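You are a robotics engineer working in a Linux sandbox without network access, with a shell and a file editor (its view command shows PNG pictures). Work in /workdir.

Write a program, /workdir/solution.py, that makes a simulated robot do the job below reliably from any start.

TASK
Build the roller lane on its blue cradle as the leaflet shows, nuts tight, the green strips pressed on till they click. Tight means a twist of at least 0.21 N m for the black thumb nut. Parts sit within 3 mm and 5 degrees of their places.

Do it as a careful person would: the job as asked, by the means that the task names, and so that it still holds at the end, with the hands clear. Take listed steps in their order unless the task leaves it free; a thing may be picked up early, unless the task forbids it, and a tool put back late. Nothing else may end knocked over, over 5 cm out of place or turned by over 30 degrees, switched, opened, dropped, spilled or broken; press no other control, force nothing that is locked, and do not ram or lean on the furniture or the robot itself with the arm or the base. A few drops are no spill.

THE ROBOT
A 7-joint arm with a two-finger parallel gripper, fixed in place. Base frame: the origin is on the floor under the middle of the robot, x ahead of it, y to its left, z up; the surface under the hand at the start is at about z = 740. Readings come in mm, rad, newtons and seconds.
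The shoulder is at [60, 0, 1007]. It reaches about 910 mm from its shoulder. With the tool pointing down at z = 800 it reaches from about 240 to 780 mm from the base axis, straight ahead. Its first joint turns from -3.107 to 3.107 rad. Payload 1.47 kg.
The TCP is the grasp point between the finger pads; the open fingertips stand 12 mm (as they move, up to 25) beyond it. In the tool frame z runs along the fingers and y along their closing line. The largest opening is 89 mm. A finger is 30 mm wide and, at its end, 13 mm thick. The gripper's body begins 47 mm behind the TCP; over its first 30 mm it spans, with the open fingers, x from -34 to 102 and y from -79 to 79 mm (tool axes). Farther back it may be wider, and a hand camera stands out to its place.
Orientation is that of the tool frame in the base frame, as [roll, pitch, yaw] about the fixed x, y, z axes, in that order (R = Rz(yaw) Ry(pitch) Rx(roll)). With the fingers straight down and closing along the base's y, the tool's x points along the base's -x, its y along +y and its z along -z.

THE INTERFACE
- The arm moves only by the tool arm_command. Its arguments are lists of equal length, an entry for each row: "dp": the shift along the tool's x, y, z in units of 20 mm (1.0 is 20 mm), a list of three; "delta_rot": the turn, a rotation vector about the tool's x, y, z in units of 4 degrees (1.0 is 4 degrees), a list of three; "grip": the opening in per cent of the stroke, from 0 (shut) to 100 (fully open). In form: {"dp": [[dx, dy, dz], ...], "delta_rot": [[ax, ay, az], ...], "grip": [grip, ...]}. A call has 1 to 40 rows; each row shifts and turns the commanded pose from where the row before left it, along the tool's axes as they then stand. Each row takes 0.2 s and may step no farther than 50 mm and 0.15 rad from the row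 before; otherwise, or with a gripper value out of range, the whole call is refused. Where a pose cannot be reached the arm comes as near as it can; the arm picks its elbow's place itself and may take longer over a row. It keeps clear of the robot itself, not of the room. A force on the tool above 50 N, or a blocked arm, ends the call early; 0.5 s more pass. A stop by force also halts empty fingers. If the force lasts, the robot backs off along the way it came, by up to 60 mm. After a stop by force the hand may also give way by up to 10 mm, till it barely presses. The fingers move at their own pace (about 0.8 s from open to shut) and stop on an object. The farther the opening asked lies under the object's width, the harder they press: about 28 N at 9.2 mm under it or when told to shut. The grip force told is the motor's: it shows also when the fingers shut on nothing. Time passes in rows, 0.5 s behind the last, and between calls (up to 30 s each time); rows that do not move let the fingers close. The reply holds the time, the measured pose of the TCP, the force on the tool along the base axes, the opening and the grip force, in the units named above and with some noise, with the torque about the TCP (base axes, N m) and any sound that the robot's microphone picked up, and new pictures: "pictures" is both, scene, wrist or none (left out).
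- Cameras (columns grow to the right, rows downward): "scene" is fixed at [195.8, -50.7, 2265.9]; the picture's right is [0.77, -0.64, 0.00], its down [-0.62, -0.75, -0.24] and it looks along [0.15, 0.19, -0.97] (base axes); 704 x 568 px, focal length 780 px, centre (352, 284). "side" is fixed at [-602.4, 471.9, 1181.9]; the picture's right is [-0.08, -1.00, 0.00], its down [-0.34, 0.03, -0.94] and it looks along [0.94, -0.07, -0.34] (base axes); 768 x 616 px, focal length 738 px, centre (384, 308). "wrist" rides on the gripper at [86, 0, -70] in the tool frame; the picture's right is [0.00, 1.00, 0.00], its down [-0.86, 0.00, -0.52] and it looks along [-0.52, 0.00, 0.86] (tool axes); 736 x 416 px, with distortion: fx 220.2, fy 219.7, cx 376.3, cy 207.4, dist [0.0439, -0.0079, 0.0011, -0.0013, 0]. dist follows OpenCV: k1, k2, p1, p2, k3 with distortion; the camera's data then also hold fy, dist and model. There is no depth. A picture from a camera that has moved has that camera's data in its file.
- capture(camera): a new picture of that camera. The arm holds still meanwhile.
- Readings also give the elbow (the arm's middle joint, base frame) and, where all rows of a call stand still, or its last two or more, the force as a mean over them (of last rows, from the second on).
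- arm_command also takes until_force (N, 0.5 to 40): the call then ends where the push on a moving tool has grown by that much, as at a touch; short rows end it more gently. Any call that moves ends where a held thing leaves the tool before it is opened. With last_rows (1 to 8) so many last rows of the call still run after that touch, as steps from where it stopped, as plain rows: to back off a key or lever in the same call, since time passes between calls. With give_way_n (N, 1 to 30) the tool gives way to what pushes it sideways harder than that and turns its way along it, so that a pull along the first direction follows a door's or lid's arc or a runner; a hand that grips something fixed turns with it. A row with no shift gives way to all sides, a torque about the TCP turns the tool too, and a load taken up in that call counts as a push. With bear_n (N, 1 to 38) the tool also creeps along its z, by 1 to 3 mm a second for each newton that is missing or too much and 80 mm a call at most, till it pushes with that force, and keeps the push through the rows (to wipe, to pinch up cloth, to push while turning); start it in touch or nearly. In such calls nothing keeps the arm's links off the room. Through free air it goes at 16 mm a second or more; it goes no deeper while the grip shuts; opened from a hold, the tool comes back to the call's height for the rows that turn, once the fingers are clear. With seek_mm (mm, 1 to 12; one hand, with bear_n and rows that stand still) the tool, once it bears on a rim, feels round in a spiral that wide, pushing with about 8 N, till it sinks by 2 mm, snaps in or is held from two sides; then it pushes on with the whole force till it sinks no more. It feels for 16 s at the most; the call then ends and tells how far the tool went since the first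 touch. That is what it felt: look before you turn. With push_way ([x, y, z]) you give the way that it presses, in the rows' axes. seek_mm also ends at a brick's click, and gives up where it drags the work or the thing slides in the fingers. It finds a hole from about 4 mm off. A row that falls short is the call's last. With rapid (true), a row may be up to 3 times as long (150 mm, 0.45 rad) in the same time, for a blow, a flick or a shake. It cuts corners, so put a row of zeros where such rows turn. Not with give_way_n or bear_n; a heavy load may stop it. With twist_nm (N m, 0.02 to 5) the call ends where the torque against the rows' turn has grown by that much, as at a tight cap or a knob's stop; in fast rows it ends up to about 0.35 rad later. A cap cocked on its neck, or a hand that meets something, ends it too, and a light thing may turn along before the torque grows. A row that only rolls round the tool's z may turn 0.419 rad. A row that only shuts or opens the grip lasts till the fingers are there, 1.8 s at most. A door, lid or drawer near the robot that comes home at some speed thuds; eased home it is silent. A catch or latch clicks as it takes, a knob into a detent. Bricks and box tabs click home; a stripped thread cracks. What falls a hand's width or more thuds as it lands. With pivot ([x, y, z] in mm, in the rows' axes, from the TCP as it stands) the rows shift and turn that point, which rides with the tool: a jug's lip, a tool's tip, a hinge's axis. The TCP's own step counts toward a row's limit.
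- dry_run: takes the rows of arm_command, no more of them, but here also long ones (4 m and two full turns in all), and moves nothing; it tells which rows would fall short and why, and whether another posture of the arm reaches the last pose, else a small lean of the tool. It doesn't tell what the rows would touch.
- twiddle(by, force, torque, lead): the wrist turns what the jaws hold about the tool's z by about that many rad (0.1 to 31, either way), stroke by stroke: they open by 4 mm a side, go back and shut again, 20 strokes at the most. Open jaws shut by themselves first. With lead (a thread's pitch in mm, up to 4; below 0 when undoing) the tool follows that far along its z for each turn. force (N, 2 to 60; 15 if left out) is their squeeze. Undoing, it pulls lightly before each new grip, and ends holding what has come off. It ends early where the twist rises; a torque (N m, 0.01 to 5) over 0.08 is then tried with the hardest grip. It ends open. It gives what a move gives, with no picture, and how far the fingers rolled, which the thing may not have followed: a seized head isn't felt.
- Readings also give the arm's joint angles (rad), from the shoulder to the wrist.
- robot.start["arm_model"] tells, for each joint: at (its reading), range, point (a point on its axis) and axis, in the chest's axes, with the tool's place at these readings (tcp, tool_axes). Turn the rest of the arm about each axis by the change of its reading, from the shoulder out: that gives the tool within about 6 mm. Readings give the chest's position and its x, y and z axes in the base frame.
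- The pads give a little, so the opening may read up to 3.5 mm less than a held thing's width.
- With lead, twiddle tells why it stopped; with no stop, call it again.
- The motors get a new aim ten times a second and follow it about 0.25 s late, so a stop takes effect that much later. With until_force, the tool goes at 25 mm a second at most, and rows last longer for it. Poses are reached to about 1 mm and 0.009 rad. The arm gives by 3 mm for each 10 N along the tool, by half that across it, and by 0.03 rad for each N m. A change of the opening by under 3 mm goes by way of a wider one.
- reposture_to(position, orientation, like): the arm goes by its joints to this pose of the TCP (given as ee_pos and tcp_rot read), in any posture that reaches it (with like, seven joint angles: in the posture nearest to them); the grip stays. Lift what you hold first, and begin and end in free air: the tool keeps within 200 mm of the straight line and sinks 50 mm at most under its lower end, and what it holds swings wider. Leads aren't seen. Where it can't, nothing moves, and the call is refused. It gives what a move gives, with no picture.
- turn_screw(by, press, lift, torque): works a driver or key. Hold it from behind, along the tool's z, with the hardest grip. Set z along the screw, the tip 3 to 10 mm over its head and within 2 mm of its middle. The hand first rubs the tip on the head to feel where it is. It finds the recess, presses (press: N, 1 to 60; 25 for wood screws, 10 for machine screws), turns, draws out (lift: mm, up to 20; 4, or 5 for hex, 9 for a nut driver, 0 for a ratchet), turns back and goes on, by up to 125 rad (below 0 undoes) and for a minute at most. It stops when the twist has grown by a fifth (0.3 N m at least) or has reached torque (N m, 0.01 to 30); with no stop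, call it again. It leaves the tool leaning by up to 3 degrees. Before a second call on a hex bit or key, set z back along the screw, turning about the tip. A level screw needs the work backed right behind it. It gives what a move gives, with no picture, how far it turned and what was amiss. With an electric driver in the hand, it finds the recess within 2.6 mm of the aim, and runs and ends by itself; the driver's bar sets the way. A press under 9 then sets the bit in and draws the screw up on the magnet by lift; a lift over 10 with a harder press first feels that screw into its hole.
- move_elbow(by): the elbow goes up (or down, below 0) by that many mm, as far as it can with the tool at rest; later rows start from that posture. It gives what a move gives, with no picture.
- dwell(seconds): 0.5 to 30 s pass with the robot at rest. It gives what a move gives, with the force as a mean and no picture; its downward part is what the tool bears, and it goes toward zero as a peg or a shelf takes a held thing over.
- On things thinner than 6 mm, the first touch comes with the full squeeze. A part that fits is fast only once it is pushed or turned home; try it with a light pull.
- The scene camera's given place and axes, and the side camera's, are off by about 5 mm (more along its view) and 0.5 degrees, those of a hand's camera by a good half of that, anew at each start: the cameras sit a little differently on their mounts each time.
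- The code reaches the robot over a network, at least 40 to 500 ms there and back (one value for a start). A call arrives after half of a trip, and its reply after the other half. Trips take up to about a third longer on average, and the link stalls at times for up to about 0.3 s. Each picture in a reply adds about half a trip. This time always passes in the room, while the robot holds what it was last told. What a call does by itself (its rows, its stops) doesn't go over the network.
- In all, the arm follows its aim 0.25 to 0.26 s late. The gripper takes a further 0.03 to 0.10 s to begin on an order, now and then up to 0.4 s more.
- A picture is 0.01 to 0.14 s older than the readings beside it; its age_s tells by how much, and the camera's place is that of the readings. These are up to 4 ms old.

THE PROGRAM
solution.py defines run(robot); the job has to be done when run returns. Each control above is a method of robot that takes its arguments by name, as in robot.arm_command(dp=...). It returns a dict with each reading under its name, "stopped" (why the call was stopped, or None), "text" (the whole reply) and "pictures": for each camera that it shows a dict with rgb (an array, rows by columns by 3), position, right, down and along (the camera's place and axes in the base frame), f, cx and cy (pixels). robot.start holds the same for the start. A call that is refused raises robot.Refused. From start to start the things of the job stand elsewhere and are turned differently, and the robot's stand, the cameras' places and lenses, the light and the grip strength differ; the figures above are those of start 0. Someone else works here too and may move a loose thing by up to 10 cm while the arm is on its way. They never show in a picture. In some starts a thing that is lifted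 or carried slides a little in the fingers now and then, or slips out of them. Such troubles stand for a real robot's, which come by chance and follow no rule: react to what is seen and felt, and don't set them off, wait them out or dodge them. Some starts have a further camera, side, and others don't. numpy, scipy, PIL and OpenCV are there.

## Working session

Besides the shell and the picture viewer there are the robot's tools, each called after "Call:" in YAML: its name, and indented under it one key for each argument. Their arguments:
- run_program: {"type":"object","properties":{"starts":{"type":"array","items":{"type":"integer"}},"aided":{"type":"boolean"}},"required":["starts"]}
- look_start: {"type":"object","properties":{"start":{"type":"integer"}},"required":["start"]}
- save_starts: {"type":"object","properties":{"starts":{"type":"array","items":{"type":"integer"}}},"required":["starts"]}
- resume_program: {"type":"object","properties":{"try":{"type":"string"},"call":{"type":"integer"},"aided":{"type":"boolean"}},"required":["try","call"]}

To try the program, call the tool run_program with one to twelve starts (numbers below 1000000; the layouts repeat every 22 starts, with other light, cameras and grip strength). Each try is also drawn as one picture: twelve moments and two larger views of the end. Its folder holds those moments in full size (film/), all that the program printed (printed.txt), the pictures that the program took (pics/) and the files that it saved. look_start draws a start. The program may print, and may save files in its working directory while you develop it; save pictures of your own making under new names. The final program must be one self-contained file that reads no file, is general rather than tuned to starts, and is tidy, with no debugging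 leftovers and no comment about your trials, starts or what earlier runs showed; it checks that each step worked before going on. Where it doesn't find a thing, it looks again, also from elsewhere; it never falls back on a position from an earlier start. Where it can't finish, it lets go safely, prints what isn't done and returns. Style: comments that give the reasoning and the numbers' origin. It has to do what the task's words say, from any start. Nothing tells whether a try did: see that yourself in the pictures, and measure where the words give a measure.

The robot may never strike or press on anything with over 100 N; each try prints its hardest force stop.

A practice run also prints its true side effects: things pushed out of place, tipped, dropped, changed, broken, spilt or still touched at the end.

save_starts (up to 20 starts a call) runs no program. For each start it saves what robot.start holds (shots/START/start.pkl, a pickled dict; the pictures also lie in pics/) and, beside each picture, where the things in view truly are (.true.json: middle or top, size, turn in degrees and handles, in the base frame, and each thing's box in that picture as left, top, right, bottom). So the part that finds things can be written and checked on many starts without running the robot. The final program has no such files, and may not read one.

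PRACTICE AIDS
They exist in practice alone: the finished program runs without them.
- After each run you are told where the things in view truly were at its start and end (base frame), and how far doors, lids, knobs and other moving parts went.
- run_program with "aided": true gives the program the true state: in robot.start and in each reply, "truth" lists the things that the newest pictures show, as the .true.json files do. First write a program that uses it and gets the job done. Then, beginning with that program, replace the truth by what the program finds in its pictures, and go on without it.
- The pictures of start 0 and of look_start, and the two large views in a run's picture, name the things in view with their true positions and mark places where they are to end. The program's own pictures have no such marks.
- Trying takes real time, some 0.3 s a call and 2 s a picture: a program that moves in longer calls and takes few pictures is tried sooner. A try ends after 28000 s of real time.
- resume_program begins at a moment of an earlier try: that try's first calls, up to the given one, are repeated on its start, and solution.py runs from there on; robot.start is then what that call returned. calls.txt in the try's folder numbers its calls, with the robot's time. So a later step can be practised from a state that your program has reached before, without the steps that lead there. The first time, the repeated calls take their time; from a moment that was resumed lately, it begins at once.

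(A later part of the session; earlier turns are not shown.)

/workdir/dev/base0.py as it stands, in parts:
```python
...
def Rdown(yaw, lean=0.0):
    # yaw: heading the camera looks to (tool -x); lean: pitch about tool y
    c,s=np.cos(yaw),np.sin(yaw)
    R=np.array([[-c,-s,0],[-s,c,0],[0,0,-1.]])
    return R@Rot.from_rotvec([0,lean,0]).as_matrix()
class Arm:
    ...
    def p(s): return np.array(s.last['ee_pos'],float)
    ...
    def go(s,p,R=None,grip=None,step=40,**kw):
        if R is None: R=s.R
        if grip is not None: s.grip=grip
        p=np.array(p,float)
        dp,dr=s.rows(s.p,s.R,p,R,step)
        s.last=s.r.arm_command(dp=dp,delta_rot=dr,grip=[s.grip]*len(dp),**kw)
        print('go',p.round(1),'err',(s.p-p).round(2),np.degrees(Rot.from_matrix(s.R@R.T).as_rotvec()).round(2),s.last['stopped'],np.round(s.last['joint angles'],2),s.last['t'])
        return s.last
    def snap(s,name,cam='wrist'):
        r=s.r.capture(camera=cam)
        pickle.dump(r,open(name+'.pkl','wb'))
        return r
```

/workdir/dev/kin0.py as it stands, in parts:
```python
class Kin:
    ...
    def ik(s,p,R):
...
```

```bash
cd /workdir && cat dev/base0.py dev/kin0.py > solution.py; cat >> solution.py <<'E'
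def run(robot):
    a=Arm(robot); K=Kin(robot.start)
    T=robot.start['truth']
    cr=[t for t in T if 'cradle' in t['name']][0]
    ya=np.radians(cr['yaw']); c,s=np.cos(ya),np.sin(ya)
    W=lambda x,y,z: np.array([cr['centre'][0]+c*x-s*y,cr['centre'][1]+s*x+c*y,740+z])
    f=ya+np.pi/2
    def rep(p,R):
        q,e=K.ik(p,R)
        a.last=robot.reposture_to(position=p.tolist(),orientation=Rot.from_matrix(R).as_euler('xyz').tolist(),like=q.tolist())
        print('rep',(a.p-p).round(2),np.degrees(Rot.from_matrix(a.R@R.T).as_rotvec()).round(2),np.round(a.last['joint angles'],2),q.round(2),a.last['t'])
    p0=W(0,-20,250);R0=Rdown(f+np.pi)
    rep(p0,R0)
    print(a.last['text'])
    def raw(dp,dr=None,g=None,n=1,**kw):
        if g is not None: a.grip=g
        dr=dr if dr is not None else [0,0,0]
        a.last=robot.arm_command(dp=[list(np.array(dp)/20)]*n,delta_rot=[list(np.array(dr)/4)]*n,grip=[a.grip]*n,**kw)
        print('raw',dp,dr,n,'pos',(R0.T@(a.p-p0)).round(2),np.degrees(Rot.from_matrix(R0.T@a.R).as_rotvec()).round(2),a.last['contact_force'],a.last['width'],a.last['gripper_force'],a.last['t'],a.last['stopped'])
    for i in range(5): raw([0,0,0])
    for i in range(5): raw([0.3,0,0])
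    for i in range(5): raw([-0.3,0,0])
    for i in range(4): raw([0,0.5,0])
    for i in range(4): raw([0,0,0.5])
    for i in range(4): raw([0,0,0],[0,0,0.2])
    for i in range(3):
        raw([25,0,0],n=4); raw([0,0,0]); raw([-25,0,0],n=4); raw([0,0,0])
    for i in range(2):
        raw([0,25,0],n=4); raw([0,0,0]); raw([0,-25,0],n=4); raw([0,0,0])
    print(a.last['text'])
    print(robot.dry_run(dp=[[0,0,-40]],delta_rot=[[0,0,0]],grip=[100]))
    # fingertip geometry by touching the bare bench
    P=W(-10,-95,60)
    for g in [100,75,50,35,25,12,0]:
        a.go(P,Rdown(f+np.pi),grip=g)
        a.go(P-[0,0,25]); 
        r=a.snap(f'g{g}')
        a.go(P-[0,0,55],step=1.5,until_force=3)
        print('TOUCH',g,a.last['width'],a.p,a.last['contact_force'])
        if g==0: print(a.last['text'])
        r=robot.dwell(seconds=1);print('   dwell',r['ee_pos'],r['contact_force'])
    print(r['text'])
    for i in range(4): raw([0,0,1])
    a.go(P)
    for ax,ang in [(1,20),(1,40),(0,20),(0,35)]:
      for g in [0,35]:
        rv=np.zeros(3);rv[ax]=np.radians(ang)
        R=Rdown(f+np.pi)@Rot.from_rotvec(rv).as_matrix()
        a.go(P,R,grip=g)
        a.go(P-[0,0,55],step=1.5,until_force=3)
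        r=robot.dwell(seconds=1);print('TOUCH',ax,ang,g,r['width'],r['ee_pos'],r['contact_force'],r['torque'])
        a.go(P)
E
```

```text
(no output)
```

Call:
run_program:
  starts: [0]
  aided: true

```text
start 0: the program ran to its end; ended at 170 s after 121 calls; force stops 0; side effects: none; picture: runs/004_start0/film.png
truly, at the start (base frame, mm): blue lane cradle middle [387.0, 235.0, 757.0], turned -45.0 degrees; slotted rail middle [467.0, 368.0, 757.0], turned -45.0 degrees; slotted rail middle [524.0, 417.0, 757.0], turned 131.0 degrees; white roller middle [57.0, 564.0, 751.0], turned 73.0 degrees; white roller middle [70.0, 427.0, 751.0], turned 136.0 degrees; white roller middle [298.0, 518.0, 762.0], turned 45.0 degrees; white roller middle [233.0, 583.0, 762.0], turned 45.0 degrees; red brake roller middle [154.0, 692.0, 751.0], turned 0.0 degrees; white roller middle [249.0, 371.0, 751.0], turned -91.0 degrees; white roller middle [200.0, 616.0, 762.0], turned 45.0 degrees; red brake roller middle [360.0, 637.0, 751.0], turned 65.0 degrees; yellow end stop middle [584.0, 134.0, 782.0], turned -46.0 degrees; green guide strip middle [755.0, -68.0, 751.0], turned -125.0 degrees; green guide strip middle [762.0, 77.0, 751.0], turned 49.0 degrees; black thumb nut middle [627.0, 205.0, 762.0], turned 126.0 degrees; black thumb nut middle [497.0, 32.0, 762.0], turned 39.0 degrees
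truly, at the end (base frame, mm): blue lane cradle middle [387.0, 235.0, 757.0], turned -45.0 degrees; slotted rail middle [467.0, 368.0, 757.0], turned -45.0 degrees; slotted rail middle [524.0, 417.0, 757.0], turned 131.0 degrees; white roller middle [57.0, 564.0, 751.0], turned 73.0 degrees; white roller middle [70.0, 427.0, 751.0], turned 136.0 degrees; white roller middle [298.0, 518.0, 762.0], turned 45.0 degrees; white roller middle [233.0, 583.0, 762.0], turned 45.0 degrees; red brake roller middle [154.0, 692.0, 751.0], turned 0.0 degrees; white roller middle [249.0, 371.0, 751.0], turned -91.0 degrees; white roller middle [200.0, 616.0, 762.0], turned 45.0 degrees; red brake roller middle [360.0, 637.0, 751.0], turned 65.0 degrees; yellow end stop middle [584.0, 134.0, 782.0], turned -46.0 degrees; green guide strip middle [755.0, -68.0, 751.0], turned -125.0 degrees; green guide strip middle [762.0, 77.0, 751.0], turned 49.0 degrees; black thumb nut middle [627.0, 205.0, 762.0], turned 126.0 degrees; black thumb nut middle [497.0, 32.0, 762.0], turned 39.0 degrees
7, 768.7] [0.1, 0.2, -0.4] [0.01, 0.0, -0.01]
go [312.8 174.9 800. ] err [-0.15  1.7  -0.5 ] [-0.25 -0.   -0.21] None [ 1.48 -0.87 -1.63  2.99 -2.47  0.39  1.32] 134.8
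go [312.8 174.9 800. ] err [ 0.05 -1.5   0.6 ] [0.35 0.18 0.21] None [ 1.25  0.71 -1.17  2.31 -2.09 -1.15  1.68] 136.7
go [312.8 174.9 745. ] err [-1.35 -0.4  20.5 ] [-0.08  0.08  0.  ] stopped in row 26: the force on the tool changed by as much as was asked; the commanded pose now lies on the row's line, as far along as the tool got [ 1.18  0.78 -1.08  2.33 -1.99 -1.11  1.59] 142.5
TOUCH 0 20 0 0.0 [311.5, 174.6, 765.5] [0.7, -0.9, 0.2] [0.0, -0.02, 0.01]
go [312.8 174.9 800. ] err [ 0.25 -0.8   0.3 ] [ 0.12 -0.2  -0.  ] None [ 1.25  0.71 -1.17  2.32 -2.08 -1.15  1.68] 144.9
go [312.8 174.9 800. ] err [0.65 0.4  0.  ] [ 0.02 -0.14  0.21] None [ 1.26  0.71 -1.18  2.31 -2.08 -1.14  1.68] 146.2
go [312.8 174.9 745. ] err [ 0.15  0.6  26.5 ] [-0.08 -0.08 -0.  ] stopped in row 21: the force on the tool changed by as much as was asked; the commanded pose now lies on the row's line, as far along as the tool got [ 1.2   0.76 -1.09  2.33 -2.01 -1.1   1.62] 151.0
TOUCH 0 20 35 30.8 [312.9, 175.5, 771.5] [0.4, 0.3, -0.8] [-0.01, -0.03, 0.05]
go [312.8 174.9 800. ] err [ 0.25 -0.2   0.1 ] [0.16 0.   0.  ] None [ 1.26  0.7  -1.17  2.32 -2.09 -1.13  1.69] 153.3
go [312.8 174.9 800. ] err [-0.05 -0.1   0.  ] [-0.09  0.07 -0.02] None [ 0.97  0.82 -0.98  2.22 -2.05 -1.36  1.56] 154.3
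go [312.8 174.9 745. ] err [ 0.95 -1.3  20.2 ] [ 0.    0.   -0.06] stopped in row 25: the force on the tool changed by as much as was asked; the commanded pose now lies on the row's line, as far along as the tool got [ 0.91  0.89 -0.91  2.21 -1.98 -1.32  1.5 ] 159.9
TOUCH 0 35 0 0.0 [313.7, 173.7, 765.2] [0.6, -0.1, 0.5] [-0.02, -0.02, 0.03]
go [312.8 174.9 800. ] err [-0.15  0.9  -0.9 ] [-0.   -0.16 -0.11] None [ 0.96  0.8  -0.97  2.22 -2.05 -1.34  1.57] 162.3
go [312.8 174.9 800. ] err [0.15 0.7  0.6 ] [-0.34  0.23  0.32] None [ 0.96  0.81 -0.97  2.21 -2.06 -1.35  1.57] 163.1
go [312.8 174.9 745. ] err [-1.25  0.4  29.2 ] [0. 0. 0.] stopped in row 20: the force on the tool changed by as much as was asked; the commanded pose now lies on the row's line, as far along as the tool got [ 0.92  0.86 -0.92  2.21 -2.01 -1.32  1.53] 167.7
TOUCH 0 35 35 30.7 [311.7, 175.2, 774.3] [0.6, 0.3, -0.7] [0.02, -0.01, 0.02]
go [312.8 174.9 800. ] err [-0.65 -0.1  -0.1 ] [ 0.2   0.04 -0.23] None [ 0.95  0.8  -0.96  2.22 -2.06 -1.34  1.57] 170.1
```

```bash
cd /workdir && cat $(ls -d runs/*/ | tail -1)printed.txt | cut -c1-260
```

```text
rep [ 0.14 -0.46 -0.1 ] [-0.14  0.11 -0.02] [ 0.61 -0.3   0.    2.28  0.    1.16 -0.17] [ 0.61 -0.31  0.    2.29  0.    1.16 -0.17] 3.4
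t: 3.4
ee_pos: [373.0, 220.4, 989.9]
tcp_rot: [-3.142, 0.003, 0.785]
contact_force: [0.3, -0.5, 0.3]
torque: [0.01, 0.0, 0.01]
width: 89.1
gripper_force: 0.1
joint angles: [0.609, -0.304, 0.003, 2.285, 0.002, 1.164, -0.173]
elbow: [33.0, -22.8, 1303.7]
chest position: [0.1, 0.1, 1006.9]
chest axes: [[1.0, 0.0, 0.0], [0.0, 1.0, 0.0], [0.0, 0.0, 1.0]]
raw [0, 0, 0] [0, 0, 0] 1 pos [-0.22  0.42 -0.1 ] [-0.02 -0.11 -0.09] [0.2, 0.0, -0.5] 89.1 0.1 4.2 None
raw [0, 0, 0] [0, 0, 0] 1 pos [-0.29  0.35 -0.1 ] [-0.02 -0.17 -0.09] [0.0, 0.8, -0.7] 89.1 0.0 5.0 None
raw [0, 0, 0] [0, 0, 0] 1 pos [-0.22  0.42 -0.1 ] [-0.02 -0.17 -0.09] [0.3, 0.3, 0.5] 89.1 0.0 5.7 None
raw [0, 0, 0] [0, 0, 0] 1 pos [-0.22  0.42 -0.1 ] [-0.02 -0.17 -0.09] [-0.2, 0.2, -0.3] 89.1 0.0 6.5 None
raw [0, 0, 0] [0, 0, 0] 1 pos [-0.29  0.35 -0.1 ] [-0.02 -0.17 -0.09] [-0.1, 0.0, -0.3] 89.1 0.0 7.3 None
raw [0.3, 0, 0] [0, 0, 0] 1 pos [-0.22  0.42 -0.1 ] [-0.02 -0.17 -0.09] [-0.2, -0.3, -1.1] 89.1 0.1 8.1 None
raw [0.3, 0, 0] [0, 0, 0] 1 pos [ 1.05  0.   -0.1 ] [-0.02 -0.17 -0.09] [0.4, 0.5, 0.1] 89.1 0.1 8.9 None
raw [0.3, 0, 0] [0, 0, 0] 1 pos [ 0.98  0.07 -0.1 ] [-0.02 -0.17 -0.09] [-0.2, 0.3, -0.5] 89.1 0.1 9.7 None
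raw [0.3, 0, 0] [0, 0, 0] 1 pos [ 1.83 -0.07 -0.2 ] [-0.02 -0.17 -0.09] [-0.5, 0.6, 0.8] 89.1 0.0 10.5 None
raw [0.3, 0, 0] [0, 0, 0] 1 pos [ 1.76 -0.14 -0.2 ] [-0.02 -0.17 -0.09] [-0.9, -0.1, -0.5] 89.1 0.0 11.3 None
raw [-0.3, 0, 0] [0, 0, 0] 1 pos [ 0.7   0.07 -0.3 ] [-0.02 -0.11 -0.09] [-0.7, -0.3, -0.3] 89.1 0.0 12.1 None
raw [-0.3, 0, 0] [0, 0, 0] 1 pos [ 0.84  0.07 -0.3 ] [-0.02 -0.17 -0.09] [0.2, -0.7, 0.1] 89.1 0.1 12.9 None
raw [-0.3, 0, 0] [0, 0, 0] 1 pos [ 0.84  0.07 -0.3 ] [-0.02 -0.17 -0.09] [0.1, 0.1, 0.1] 89.1 0.0 13.7 None
raw [-0.3, 0, 0] [0, 0, 0] 1 pos [ 0.84  0.07 -0.3 ] [-0.02 -0.17 -0.09] [-0.1, -0.4, -1.1] 89.1 0.0 14.4 None
raw [-0.3, 0, 0] [0, 0, 0] 1 pos [-0.29  0.21 -0.1 ] [-0.02 -0.17 -0.09] [0.1, -0.1, 0.8] 89.1 0.1 15.2 None
raw [0, 0.5, 0] [0, 0, 0] 1 pos [-0.22  0.28 -0.1 ] [-0.02 -0.17 -0.09] [-0.3, 0.0, 0.2] 89.1 0.0 16.0 None
raw [0, 0.5, 0] [0, 0, 0] 1 pos [-0.22  1.27  0.  ] [-0.02 -0.17 -0.09] [0.1, 0.6, 0.0] 89.1 0.0 16.8 None
raw [0, 0.5, 0] [0, 0, 0] 1 pos [-0.22  1.13  0.  ] [-0.02 -0.17 -0.09] [-0.6, -0.4, 0.3] 89.1 0.0 17.6 None
raw [0, 0.5, 0] [0, 0, 0] 1 pos [-0.08  2.12 -0.3 ] [-0.02 -0.11 -0.09] [0.8, -0.4, -0.3] 89.1 0.0 18.4 None
raw [0, 0, 0.5] [0, 0, 0] 1 pos [-0.08  2.12 -0.3 ] [-0.02 -0.17 -0.09] [0.3, -0.6, 0.3] 89.1 0.0 19.2 None
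raw [0, 0, 0.5] [0, 0, 0] 1 pos [0.2  2.26 0.9 ] [-0.02 -0.17 -0.09] [-0.2, -0.5, -0.1] 89.1 0.0 20.0 None
raw [0, 0, 0.5] [0, 0, 0] 1 pos [0.2  2.26 0.8 ] [-0.02 -0.17 -0.09] [-0.4, 0.8, -0.2] 89.1 0.0 20.8 None
raw [0, 0, 0.5] [0, 0, 0] 1 pos [0.06 2.12 2.1 ] [-0.02 -0.17 -0.09] [-0.3, -0.4, 0.1] 89.1 0.1 21.6 None
raw [0, 0, 0] [0, 0, 0.2] 1 pos [0.06 2.12 2.  ] [-0.02 -0.17 -0.09] [0.5, -0.3, 0.2] 89.1 0.1 22.4 None
raw [0, 0, 0] [0, 0, 0.2] 1 pos [0.06 2.12 2.  ] [-0.03 -0.06  0.42] [-0.1, -1.0, -0.5] 89.1 0.2 23.2 None
raw [0, 0, 0] [0, 0, 0.2] 1 pos [0.06 2.12 2.  ] [-0.03 -0.06  0.42] [0.1, 0.9, 0.0] 89.1 0.1 24.0 None
raw [0, 0, 0] [0, 0, 0.2] 1 pos [0.06 2.12 2.  ] [-0.03 -0.11  0.94] [0.3, -0.5, 0.4] 89.1 0.0 24.8 None
raw [25, 0, 0] [0, 0, 0] 4 pos [100.04   4.53   1.4 ] [ 0.04 -0.29  0.88] [0.5, 0.4, 0.9] 89.1 0.0 26.2 None
raw [0, 0, 0] [0, 0, 0] 1 pos [99.48  4.67  1.5 ] [-0.02 -0.11  0.88] [-0.2, 0.0, 0.0] 89.1 0.0 26.9 None
raw [-25, 0, 0] [0, 0, 0] 4 pos [-0.58  1.91  1.7 ] [-0.02 -0.11  0.88] [-0.7, -0.3, -0.5] 89.1 0.1 28.5 None
raw [0, 0, 0] [0, 0, 0] 1 pos [-0.29  1.63  1.7 ] [-0.02 -0.11  0.88] [0.7, 0.3, 0.8] 89.1 0.0 29.3 None
raw [25, 0, 0] [0, 0, 0] 4 pos [100.89   2.4    2.1 ] [-0.03 -0.29  0.88] [0.0, 0.9, 0.2] 89.1 0.2 30.7 None
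raw [0, 0, 0] [0, 0, 0] 1 pos [100.89   2.55   2.3 ] [-0.03 -0.11  0.94] [-0.1, 1.2, 0.5] 89.1 0.0 31.4 None
raw [-25, 0, 0] [0, 0, 0] 4 pos [-0.22  1.56  2.1 ] [-0.03 -0.    0.94] [0.1, 0.1, -0.1] 89.1 0.1 32.8 None
raw [0, 0, 0] [0, 0, 0] 1 pos [0.34 1.56 1.8 ] [-0.03 -0.11  0.94] [-0.3, -0.3, -0.7] 89.1 0.1 33.6 None
raw [25, 0, 0] [0, 0, 0] 4 pos [99.69  4.03  4.2 ] [-0.03 -0.17  0.94] [-0.3, 0.0, -0.1] 89.1 0.1 35.0 None
raw [0, 0, 0] [0, 0, 0] 1 pos [99.34  4.53  4.5 ] [-0.03 -0.11  0.94] [-0.9, 0.2, -0.4] 89.1 0.1 35.8 None
raw [-25, 0, 0] [0, 0, 0] 4 pos [-1.64  2.83  3.1 ] [0.09 0.   1.  ] [-0.3, -0.1, -0.3] 89.1 0.1 37.2 None
raw [0, 0, 0] [0, 0, 0] 1 pos [-1.5   1.98  2.8 ] [-0.03 -0.11  0.94] [0.5, 0.7, 0.2] 89.1 0.1 38.0 None
raw [0, 25, 0] [0, 0, 0] 4 pos [ -1.43 100.76   3.6 ] [ 0.09 -0.11  0.94] [0.1, -0.4, 0.7] 89.1 0.1 39.4 None
raw [0, 0, 0] [0, 0, 0] 1 pos [ -1.43 100.62   3.5 ] [-0.03 -0.11  0.94] [-0.7, -0.4, 0.4] 89.1 0.2 40.2 None
raw [0, -25, 0] [0, 0, 0] 4 pos [0.34 0.85 2.4 ] [-0.09 -0.17  0.94] [-0.7, 0.4, -0.7] 89.1 0.1 41.6 None
raw [0, 0, 0] [0, 0, 0] 1 pos [0.41 0.92 2.4 ] [-0.03 -0.11  0.94] [-0.3, -1.2, 0.1] 89.1 0.1 42.4 None
raw [0, 25, 0] [0, 0, 0] 4 pos [ -1.99 103.03   2.3 ] [ 0.09 -0.17  0.94] [0.5, -0.2, -0.3] 89.1 0.0 43.8 None
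raw [0, 0, 0] [0, 0, 0] 1 pos [ -1.99 102.74   2.3 ] [-0.03 -0.11  0.94] [0.1, -0.4, -0.2] 89.1 0.0 44.5 None
raw [0, -25, 0] [0, 0, 0] 4 pos [-1.92  1.27  1.9 ] [-0.09 -0.12  0.94] [-0.4, -0.2, -0.3] 89.1 0.0 45.9 None
raw [0, 0, 0] [0, 0, 0] 1 pos [-1.92  1.7   1.7 ] [-0.03 -0.11  0.94] [1.1, -0.3, 0.4] 89.1 0.0 46.7 None
t: 46.7
ee_pos: [372.7, 218.3, 988.3]
tcp_rot: [3.141, 0.002, 0.769]
contact_force: [1.1, -0.3, 0.4]
mean force: [0.01, -0.08, -0.14]
torque: [-0.02, 0.02, -0.02]
width: 89.1
gripper_force: 0.0
joint angles: [0.597, -0.307, 0.01, 2.292, 0.003, 1.161, -0.164]
elbow: [28.3, -19.7, 1302.8]
joints allow a turn about the tool's z of: [3.316, -2.967]
chest position: [0.1, 0.1, 1006.9]
chest axes: [[1.0, 0.0, 0.0], [0.0, 1.0, 0.0], [0.0, 0.0, 1.0]]
{'stopped': None, 'text': 'would fall short: row 1 (row 1: the arm is stretched; short by 454.0 mm and 0.0 rad; no clear posture reaches the last pose from here)', 'would fall short': 'row 1 (row 1: the arm is stretched; short by 454.0 mm and 0.0 rad; no clear
go [312.8 174.9 800. ] err [ 1.95 -0.2   0.2 ] [0.35 0.11 0.09] None [ 0.59 -0.2   0.01  2.82  0.02  0.52 -0.2 ] 48.8
go [312.8 174.9 775. ] err [ 0.95  0.1  -0.1 ] [0. 0. 0.] None [ 0.59 -0.1   0.02  2.83  0.02  0.41 -0.2 ] 49.5
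go [312.8 174.9 745. ] err [-0.15  1.    7.3 ] [ 0.   -0.16 -0.12] stopped in row 17: the force on the tool changed by as much as was asked; the commanded pose now lies on the row's line, as far along as the tool got [ 0.58 -0.01  0.02  2.83  0.01  0.31 -0.19]
TOUCH 100 89.1 [312.6 175.9 752.3] [0.4, 1.5, 0.3]
   dwell [312.5, 175.9, 752.3] [0.0, 0.7, 0.2]
go [312.8 174.9 800. ] err [ 0.45 -1.1  -0.1 ] [0.06 0.06 0.09] None [ 0.58 -0.2   0.02  2.82  0.01  0.52 -0.2 ] 56.2
go [312.8 174.9 775. ] err [-0.25  0.   -0.6 ] [-0.12  0.28 -0.  ] None [ 0.58 -0.1   0.03  2.82  0.01  0.42 -0.19] 57.0
go [312.8 174.9 745. ] err [-0.45  1.7  14.5 ] [ 0.08 -0.24  0.  ] stopped in row 12: the force on the tool changed by as much as was asked; the commanded pose now lies on the row's line, as far along as the tool got [ 0.58 -0.04  0.03  2.83  0.01  0.35 -0.18]
TOUCH 75 66.7 [312.3 176.6 759.5] [0.5, 0.4, 0.4]
   dwell [312.3, 176.5, 759.5] [-0.1, -0.2, 0.0]
go [312.8 174.9 800. ] err [-0.65  1.4   0.8 ] [-0.15 -0.15  0.09] None [ 0.58 -0.2   0.04  2.82  0.    0.53 -0.18] 62.8
go [312.8 174.9 775. ] err [ 1.05 -0.1  -0.3 ] [-0.12  0.12 -0.  ] None [ 0.57 -0.1   0.04  2.82 -0.    0.42 -0.18] 63.6
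go [312.8 174.9 745. ] err [ 1.35 -1.6  18.7 ] [ 0.08 -0.08 -0.  ] stopped in row 9: the force on the tool changed by as much as was asked; the commanded pose now lies on the row's line, as far along as the tool got [ 0.57 -0.05  0.04  2.83 -0.    0.37 -0.18] 
TOUCH 50 44.0 [314.1 173.3 763.7] [0.3, -0.4, -0.6]
   dwell [314.1, 173.2, 763.7] [-0.2, 0.4, 0.1]
go [312.8 174.9 800. ] err [ 0.25 -0.7   0.1 ] [-0.19 -0.11  0.09] None [ 0.57 -0.2   0.04  2.82  0.01  0.52 -0.19] 69.0
go [312.8 174.9 775. ] err [ 0.35 -0.9   1.1 ] [-0.08  0.08  0.  ] None [ 0.56 -0.11  0.04  2.83  0.    0.42 -0.18] 69.8
go [312.8 174.9 745. ] err [-0.95  1.3  19.9 ] [ 0.08 -0.08  0.11] stopped in row 10: the force on the tool changed by as much as was asked; the commanded pose now lies on the row's line, as far along as the tool got [ 0.56 -0.06  0.05  2.83 -0.    0.37 -0.18]
TOUCH 35 31.0 [311.8 176.2 764.9] [-0.3, 0.2, 2.0]
   dwell [311.7, 176.2, 765.0] [0.6, 0.0, 0.7]
go [312.8 174.9 800. ] err [-0.35 -0.6   0.2 ] [ 0.15  0.31 -0.42] None [ 0.56 -0.2   0.04  2.82  0.02  0.53 -0.2 ] 75.3
go [312.8 174.9 775. ] err [0.95 0.5  0.3 ] [-0.12  0.12  0.  ] None [ 0.56 -0.1   0.04  2.82  0.02  0.43 -0.19] 76.1
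go [312.8 174.9 745. ] err [ 0.55  0.1  20.2 ] [ 0.12 -0.12  0.06] stopped in row 9: the force on the tool changed by as much as was asked; the commanded pose now lies on the row's line, as far along as the tool got [ 0.56 -0.06  0.04  2.83  0.02  0.38 -0.19] 
TOUCH 25 22.3 [313.3 175.  765.2] [-0.4, 0.0, 1.3]
   dwell [313.3, 175.1, 765.2] [-0.1, 0.2, 0.0]
go [312.8 174.9 800. ] err [0.85 0.9  0.5 ] [-0.23 -0.06  0.09] None [ 0.56 -0.2   0.05  2.81  0.01  0.53 -0.19] 81.5
go [312.8 174.9 775. ] err [-0.35 -0.8   0.1 ] [ 0.16  0.   -0.  ] None [ 0.56 -0.11  0.05  2.83  0.01  0.42 -0.19] 82.3
go [312.8 174.9 745. ] err [-1.05 -0.8  20.  ] [ 0.08 -0.08  0.  ] stopped in row 9: the force on the tool changed by as much as was asked; the commanded pose now lies on the row's line, as far along as the tool got [ 0.56 -0.07  0.05  2.84  0.    0.37 -0.18] 
TOUCH 12 11.1 [311.7 174.1 765. ] [-0.3, 0.9, 1.0]
   dwell [311.5, 174.0, 765.0] [0.0, -0.5, 1.2]
go [312.8 174.9 800. ] err [-1.45 -0.4   0.3 ] [ 0.02 -0.15  0.09] None [ 0.56 -0.21  0.06  2.83  0.02  0.52 -0.19] 87.7
go [312.8 174.9 775. ] err [1.05 0.2  0.1 ] [-0.08  0.08 -0.  ] None [ 0.55 -0.1   0.06  2.83  0.01  0.42 -0.19] 88.5
go [312.8 174.9 745. ] err [ 1.45  0.5  19.3 ] [ 0.08 -0.08  0.  ] stopped in row 9: the force on the tool changed by as much as was asked; the commanded pose now lies on the row's line, as far along as the tool got [ 0.55 -0.05  0.06  2.83  0.    0.37 -0.18] 
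TOUCH 0 0.2 [314.2 175.4 764.3] [0.4, -0.1, -0.2]
t: 91.1
ee_pos: [314.2, 175.4, 764.3]
tcp_rot: [3.14, -0.002, 0.787]
contact_force: [0.4, -0.1, -0.2]
torque: [0.03, 0.01, 0.01]
width: 0.2
gripper_force: 22.8
joint angles: [0.548, -0.054, 0.059, 2.827, 0.005, 0.368, -0.185]
elbow: [86.5, 21.8, 1301.6]
joints allow a turn about the tool's z of: [3.316, -2.793]
chest position: [0.1, 0.1, 1006.9]
chest axes: [[1.0, 0.0, 0.0], [0.0, 1.0, 0.0], [0.0, 0.0, 1.0]]
stopped in row 9: the force on the tool changed by as much as was asked; the commanded pose now lies on the row's line, as far along as the tool got
   dwell [314.1, 175.4, 764.4] [-0.3, 0.1, -0.4]
t: 92.7
ee_pos: [314.1, 175.4, 764.4]
tcp_rot: [3.14, -0.002, 0.787]
contact_force: [-0.3, 0.1, -0.4]
mean force: [0.19, 0.17, 0.02]
torque: [0.01, -0.02, -0.05]
width: 0.2
gripper_force: 22.4
joint angles: [0.548, -0.056, 0.059, 2.827, 0.005, 0.368, -0.185]
elbow: [88.6, 20.1, 1302.7]
chest position: [0.1, 0.1, 1006.9]
chest axes: [[1.0, 0.0, 0.0], [0.0, 1.0, 0.0], [0.0, 0.0, 1.0]]
raw [0, 0, 1] [0, 0, 0] 1 pos [-73.55  -9.4  225.7 ] [-0.09  0.11 -0.09] [-0.2, -0.5, 1.9] 0.2 23.0 93.5 None
raw [0, 0, 1] [0, 0, 0] 1 pos [-73.55  -9.4  225.7 ] [-0.21  0.17 -0.09] [1.2, -1.9, 4.7] 0.2 22.5 94.3 None
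raw [0, 0, 1] [0, 0, 0] 1 pos [-73.55  -9.4  225.8 ] [-0.09  0.11 -0.21] [-1.9, -0.1, 7.6] 0.2 22.5 95.1 None
raw [0, 0, 1] [0, 0, 0] 1 pos [-73.55  -9.4  225.8 ] [-0.09  0.11 -0.21] [-0.5, -0.3, 7.3] 0.2 22.8 95.9 None
go [312.8 174.9 800. ] err [-0.55  0.1  -2.9 ] [ 0.    0.   -0.11] None [ 0.55 -0.19  0.06  2.82  0.02  0.51 -0.2 ] 96.8
go [312.8 174.9 800. ] err [ 0.25 -0.3  -0.4 ] [-0.02  0.14 -0.28] None [ 0.8  -0.3  -0.16  3.09  0.3   0.01 -0.45] 98.0
go [312.8 174.9 745. ] err [ 0.55  0.4  23.  ] [0. 0. 0.] stopped in row 23: the force on the tool changed by as much as was asked; the commanded pose now lies on the row's line, as far along as the tool got [ 1.48 -0.13 -0.9   3.08  0.14 -0.2  -0.36] 103.2
TOUCH 1 20 0 0.2 [313.2, 175.3, 768.0] [0.2, 0.9, -0.2] [0.02, -0.02, 0.02]
go [312.8 174.9 800. ] err [ 0.15  0.4  -0.5 ] [ 0.08 -0.08  0.  ] None [ 0.79 -0.3  -0.13  3.08  0.38  0.01 -0.5 ] 105.8
go [312.8 174.9 800. ] err [-0.25 -0.7   0.2 ] [-0.02  0.14  0.24] None [ 0.79 -0.31 -0.13  3.08  0.38  0.02 -0.51] 107.1
go [312.8 174.9 745. ] err [ 1.15 -0.5  23.6 ] [-0.04  0.04  0.  ] stopped in row 24: the force on the tool changed by as much as was asked; the commanded pose now lies on the row's line, as far along as the tool got [ 1.51 -0.14 -0.91  3.07  0.23 -0.19 -0.44]
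TOUCH 1 20 35 30.8 [313.8, 174.4, 768.6] [-2.0, -1.1, 4.9] [-0.09, 0.02, 0.0]
go [312.8 174.9 800. ] err [-2.25 -0.4   0.5 ] [ 0.12 -0.12 -0.  ] None [ 0.77 -0.31 -0.08  3.08  0.46  0.02 -0.56] 115.0
go [312.8 174.9 800. ] err [ 0.25  0.2  -0.7 ] [ 0.17 -0.39 -0.04] None [ 1.48 -0.86 -1.64  2.99 -2.48  0.38  1.33] 118.2
go [312.8 174.9 745. ] err [ 0.25 -0.7  23.3 ] [-0.43  0.3  -0.07] stopped in row 23: the force on the tool changed by as much as was asked; the commanded pose now lies on the row's line, as far along as the tool got [ 1.62 -0.92 -1.84  2.96 -2.64  0.47  1.38]
TOUCH 1 40 0 0.0 [313.1, 174.2, 768.3] [-0.2, -0.2, 0.1] [0.0, -0.01, 0.01]
go [312.8 174.9 800. ] err [-0.55 -1.5  -0.8 ] [-0.09  0.15  0.04] None [ 1.47 -0.84 -1.62  2.99 -2.46  0.37  1.32] 125.8
go [312.8 174.9 800. ] err [0.15 0.6  0.2 ] [ 0.09 -0.31 -0.1 ] None [ 1.48 -0.86 -1.63  2.99 -2.48  0.38  1.33] 127.1
go [312.8 174.9 745. ] err [ 0.25 -0.2  23.7 ] [0.06 0.06 0.07] stopped in row 24: the force on the tool changed by as much as was asked; the commanded pose now lies on the row's line, as far along as the tool got [ 1.62 -0.94 -1.85  2.96 -2.65  0.48  1.38] 13
TOUCH 1 40 35 30.8 [312.9, 174.7, 768.7] [0.1, 0.2, -0.4] [0.01, 0.0, -0.01]
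go [312.8 174.9 800. ] err [-0.15  1.7  -0.5 ] [-0.25 -0.   -0.21] None [ 1.48 -0.87 -1.63  2.99 -2.47  0.39  1.32] 134.8
go [312.8 174.9 800. ] err [ 0.05 -1.5   0.6 ] [0.35 0.18 0.21] None [ 1.25  0.71 -1.17  2.31 -2.09 -1.15  1.68] 136.7
go [312.8 174.9 745. ] err [-1.35 -0.4  20.5 ] [-0.08  0.08  0.  ] stopped in row 26: the force on the tool changed by as much as was asked; the commanded pose now lies on the row's line, as far along as the tool got [ 1.18  0.78 -1.08  2.33 -1.99 -1.11  1.59]
TOUCH 0 20 0 0.0 [311.5, 174.6, 765.5] [0.7, -0.9, 0.2] [0.0, -0.02, 0.01]
go [312.8 174.9 800. ] err [ 0.25 -0.8   0.3 ] [ 0.12 -0.2  -0.  ] None [ 1.25  0.71 -1.17  2.32 -2.08 -1.15  1.68] 144.9
go [312.8 174.9 800. ] err [0.65 0.4  0.  ] [ 0.02 -0.14  0.21] None [ 1.26  0.71 -1.18  2.31 -2.08 -1.14  1.68] 146.2
go [312.8 174.9 745. ] err [ 0.15  0.6  26.5 ] [-0.08 -0.08 -0.  ] stopped in row 21: the force on the tool changed by as much as was asked; the commanded pose now lies on the row's line, as far along as the tool got [ 1.2   0.76 -1.09  2.33 -2.01 -1.1   1.62]
TOUCH 0 20 35 30.8 [312.9, 175.5, 771.5] [0.4, 0.3, -0.8] [-0.01, -0.03, 0.05]
go [312.8 174.9 800. ] err [ 0.25 -0.2   0.1 ] [0.16 0.   0.  ] None [ 1.26  0.7  -1.17  2.32 -2.09 -1.13  1.69] 153.3
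go [312.8 174.9 800. ] err [-0.05 -0.1   0.  ] [-0.09  0.07 -0.02] None [ 0.97  0.82 -0.98  2.22 -2.05 -1.36  1.56] 154.3
go [312.8 174.9 745. ] err [ 0.95 -1.3  20.2 ] [ 0.    0.   -0.06] stopped in row 25: the force on the tool changed by as much as was asked; the commanded pose now lies on the row's line, as far along as the tool got [ 0.91  0.89 -0.91  2.21 -1.98 -1.32  1.5 ]
TOUCH 0 35 0 0.0 [313.7, 173.7, 765.2] [0.6, -0.1, 0.5] [-0.02, -0.02, 0.03]
go [312.8 174.9 800. ] err [-0.15  0.9  -0.9 ] [-0.   -0.16 -0.11] None [ 0.96  0.8  -0.97  2.22 -2.05 -1.34  1.57] 162.3
go [312.8 174.9 800. ] err [0.15 0.7  0.6 ] [-0.34  0.23  0.32] None [ 0.96  0.81 -0.97  2.21 -2.06 -1.35  1.57] 163.1
go [312.8 174.9 745. ] err [-1.25  0.4  29.2 ] [0. 0. 0.] stopped in row 20: the force on the tool changed by as much as was asked; the commanded pose now lies on the row's line, as far along as the tool got [ 0.92  0.86 -0.92  2.21 -2.01 -1.32  1.53] 167.7
TOUCH 0 35 35 30.7 [311.7, 175.2, 774.3] [0.6, 0.3, -0.7] [0.02, -0.01, 0.02]
go [312.8 174.9 800. ] err [-0.65 -0.1  -0.1 ] [ 0.2   0.04 -0.23] None [ 0.95  0.8  -0.96  2.22 -2.06 -1.34  1.57] 170.1
```

```bash
cd /workdir && cat dev/base0.py dev/kin0.py > solution.py; cat >> solution.py <<'E'
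def run(robot):
    a=Arm(robot); K=Kin(robot.start)
    def rep(p,R):
        q,e=K.ik(p,R)
        a.last=robot.reposture_to(position=p.tolist(),orientation=Rot.from_matrix(R).as_euler('xyz').tolist(),like=q.tolist())
    p0=np.array([400.,200,950]);R0=Rdown(np.pi)
    rep(p0,R0)
    cmd=[np.zeros(3),np.eye(3)]
    log=[]
    def raw(tag,dp,dr=None,n=1,**kw):
        dr=dr if dr is not None else [0,0,0]
        a.last=robot.arm_command(dp=[list(np.array(dp)/20)]*n,delta_rot=[list(np.array(dr)/4)]*n,grip=[a.grip]*n,**kw)
        for i in range(n):
            cmd[0]=cmd[0]+cmd[1]@np.array(dp,float); cmd[1]=cmd[1]@Rot.from_rotvec(np.radians(dr)).as_matrix()
        e=R0.T@(a.p-p0)-cmd[0]; er=np.degrees(Rot.from_matrix((R0@cmd[1]).T@a.R).as_rotvec())
        log.append((tag,dp,dr,n,cmd[0].copy(),e,er,a.last['joint angles']))
        print(tag,n,cmd[0].round(2),'err',e.round(2),er.round(2),a.last['t'])
    for i in range(12): raw('z1',[0,0,1])
    for i in range(8): raw('z3',[0,0,3])
    for i in range(6): raw('z10',[0,0,10])
    for i in range(6): raw('z1x10',[0,0,-1],n=10)
    for i in range(6): raw('z1x10u',[0,0,1],n=10,until_force=5)
    for i in range(6): raw('z.3x10',[0,0,-0.3],n=10)
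    for i in range(20): raw('x.15',[0.15,0,0])
    for i in range(20): raw('x-.15',[-0.15,0,0])
    for i in range(10): raw('r.1',[0,0,0],[0,0,0.1])
    for i in range(10): raw('r-.1',[0,0,0],[0,0,-0.1])
    for i in range(4):
        raw('x+2',[2,0,0]); raw('x-2',[-2,0,0])
    for i in range(4):
        raw('x+50',[25,0,0],n=2); raw('x-50',[-25,0,0],n=2)
    for i in range(4):
        raw('r+2',[0,0,0],[0,0,2]); raw('r-2',[0,0,0],[0,0,-2])
    pickle.dump(log,open('log.pkl','wb'))
E
```

```text
(no output)
```

Call:
run_program:
  starts: [0]

```text
start 0: the program ran to its end; ended at 140 s after 129 calls; force stops 0; side effects: none; picture: runs/005_start0/film.png
truly, at the start (base frame, mm): blue lane cradle middle [387.0, 235.0, 757.0], turned -45.0 degrees; slotted rail middle [467.0, 368.0, 757.0], turned -45.0 degrees; slotted rail middle [524.0, 417.0, 757.0], turned 131.0 degrees; white roller middle [57.0, 564.0, 751.0], turned 73.0 degrees; white roller middle [70.0, 427.0, 751.0], turned 136.0 degrees; white roller middle [298.0, 518.0, 762.0], turned 45.0 degrees; white roller middle [233.0, 583.0, 762.0], turned 45.0 degrees; red brake roller middle [154.0, 692.0, 751.0], turned 0.0 degrees; white roller middle [249.0, 371.0, 751.0], turned -91.0 degrees; white roller middle [200.0, 616.0, 762.0], turned 45.0 degrees; red brake roller middle [360.0, 637.0, 751.0], turned 65.0 degrees; yellow end stop middle [584.0, 134.0, 782.0], turned -46.0 degrees; green guide strip middle [755.0, -68.0, 751.0], turned -125.0 degrees; green guide strip middle [762.0, 77.0, 751.0], turned 49.0 degrees; black thumb nut middle [627.0, 205.0, 762.0], turned 126.0 degrees; black thumb nut middle [497.0, 32.0, 762.0], turned 39.0 degrees
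truly, at the end (base frame, mm): blue lane cradle middle [387.0, 235.0, 757.0], turned -45.0 degrees; slotted rail middle [467.0, 368.0, 757.0], turned -45.0 degrees; slotted rail middle [524.0, 417.0, 757.0], turned 131.0 degrees; white roller middle [57.0, 564.0, 751.0], turned 73.0 degrees; white roller middle [70.0, 427.0, 751.0], turned 136.0 degrees; white roller middle [298.0, 518.0, 762.0], turned 45.0 degrees; white roller middle [233.0, 583.0, 762.0], turned 45.0 degrees; red brake roller middle [154.0, 692.0, 751.0], turned 0.0 degrees; white roller middle [249.0, 371.0, 751.0], turned -91.0 degrees; white roller middle [200.0, 616.0, 762.0], turned 45.0 degrees; red brake roller middle [360.0, 637.0, 751.0], turned 65.0 degrees; yellow end stop middle [584.0, 134.0, 782.0], turned -46.0 degrees; green guide strip middle [755.0, -68.0, 751.0], turned -125.0 degrees; green guide strip middle [762.0, 77.0, 751.0], turned 49.0 degrees; black thumb nut middle [627.0, 205.0, 762.0], turned 126.0 degrees; black thumb nut middle [497.0, 32.0, 762.0], turned 39.0 degrees
108.6
r.1 1 [ 0.  0. 78.] err [-0.2  0.3  0.1] [ 0.02 -0.11  0.06] 109.4
r.1 1 [ 0.  0. 78.] err [-0.2  0.3  0.1] [ 0.02 -0.11 -0.04] 110.2
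r.1 1 [ 0.  0. 78.] err [-0.2  0.3  0.1] [ 0.02 -0.11 -0.14] 111.0
r-.1 1 [ 0.  0. 78.] err [-0.2  0.3  0.1] [ 0.02 -0.11 -0.04] 111.8
r-.1 1 [ 0.  0. 78.] err [ 0.5 -0.7  0.2] [ 0.02 -0.11  0.06] 112.5
r-.1 1 [ 0.  0. 78.] err [ 0.5 -0.6  0.2] [ 0.02 -0.11  0.16] 113.3
r-.1 1 [ 0.  0. 78.] err [-0.1  0.3 -0. ] [-0.03 -0.11 -0.2 ] 114.1
r-.1 1 [ 0.  0. 78.] err [-0.1  0.3 -0. ] [-0.03 -0.11 -0.1 ] 114.9
r-.1 1 [ 0.  0. 78.] err [-0.1  0.3 -0. ] [-0.03 -0.11  0.  ] 115.7
r-.1 1 [ 0.  0. 78.] err [-0.1  0.3 -0. ] [-0.03 -0.11  0.1 ] 116.5
r-.1 1 [ 0.  0. 78.] err [-0.1  0.3 -0. ] [-0.03 -0.11  0.2 ] 117.3
r-.1 1 [ 0.  0. 78.] err [-0.1  0.3 -0. ] [ 0.02 -0.06 -0.21] 118.1
r-.1 1 [ 0.  0. 78.] err [-0.1  0.3 -0. ] [ 0.02 -0.06 -0.11] 118.9
x+2 1 [ 2. -0. 78.] err [-0.3  0.4  0.1] [ 0.02 -0.06 -0.11] 119.7
x-2 1 [ 0.  0. 78.] err [ 0.2  0.3 -0. ] [ 0.02 -0.06 -0.11] 120.5
x+2 1 [ 2. -0. 78.] err [-0.7  0.4  0.1] [ 0.02 -0.06 -0.11] 121.2
x-2 1 [ 0.  0. 78.] err [ 0.4  0.2 -0. ] [ 0.02 -0.06 -0.11] 122.0
x+2 1 [ 2. -0. 78.] err [-0.3  0.2  0.1] [ 0.02 -0.06 -0.11] 122.8
x-2 1 [ 0.  0. 78.] err [ 0.2  0.4 -0. ] [ 0.02 -0.06 -0.11] 123.6
x+2 1 [ 2. -0. 78.] err [0.3 0.9 0.1] [ 0.02 -0.06 -0.11] 124.4
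x-2 1 [ 0.  0. 78.] err [ 0.5 -0.6  0.1] [ 0.02 -0.06 -0.11] 125.2
x+50 2 [50. -0. 78.] err [-1.2  0.8 -0.3] [ 0.02 -0.17  0.  ] 126.2
x-50 2 [ 0.  0. 78.] err [-0.9 -0.3 -1.2] [ 0.02 -0.   -0.  ] 127.2
x+50 2 [50. -0. 78.] err [-1.6 -0.7 -1.2] [ 0.02 -0.17  0.  ] 128.2
x-50 2 [ 0.  0. 78.] err [-1.9  0.2 -0.9] [ 0.02 -0.   -0.11] 129.2
x+50 2 [50. -0. 78.] err [-1.   0.8 -1. ] [ 0.02 -0.17 -0.11] 130.2
x-50 2 [ 0.  0. 78.] err [ 0.   0.9 -1.3] [ 0.02 -0.   -0.11] 131.2
x+50 2 [50. -0. 78.] err [-0.1  1.2  0.6] [ 0.02 -0.17 -0.11] 132.1
x-50 2 [ 0.  0. 78.] err [-0.5 -0.2  2. ] [ 0.02 -0.06 -0.11] 133.3
r+2 1 [ 0.  0. 78.] err [-0.4 -0.1  1.7] [-0.02 -0.11  0.18] 134.1
r-2 1 [ 0.  0. 78.] err [-0.4 -0.2  1.7] [ 0.03 -0.11  0.06] 134.9
r+2 1 [ 0.  0. 78.] err [-0.4 -0.1  0.4] [ 0.02 -0.11 -0.11] 135.7
r-2 1 [ 0.  0. 78.] err [-0.4 -0.2  0.4] [-0.03 -0.11  0.11] 136.4
r+2 1 [ 0.  0. 78.] err [-0.4 -0.1  0.4] [ 0.03 -0.06 -0.11] 137.2
r-2 1 [ 0.  0. 78.] err [-0.4 -0.1  0.4] [ 0.03 -0.11  0.06] 138.0
r+2 1 [ 0.  0. 78.] err [-0.3 -0.1  0.4] [ 0.03 -0.11 -0.11] 138.8
r-2 1 [ 0.  0. 78.] err [-0.4 -0.1  0.4] [-0.03 -0.11  0.11] 139.6
```

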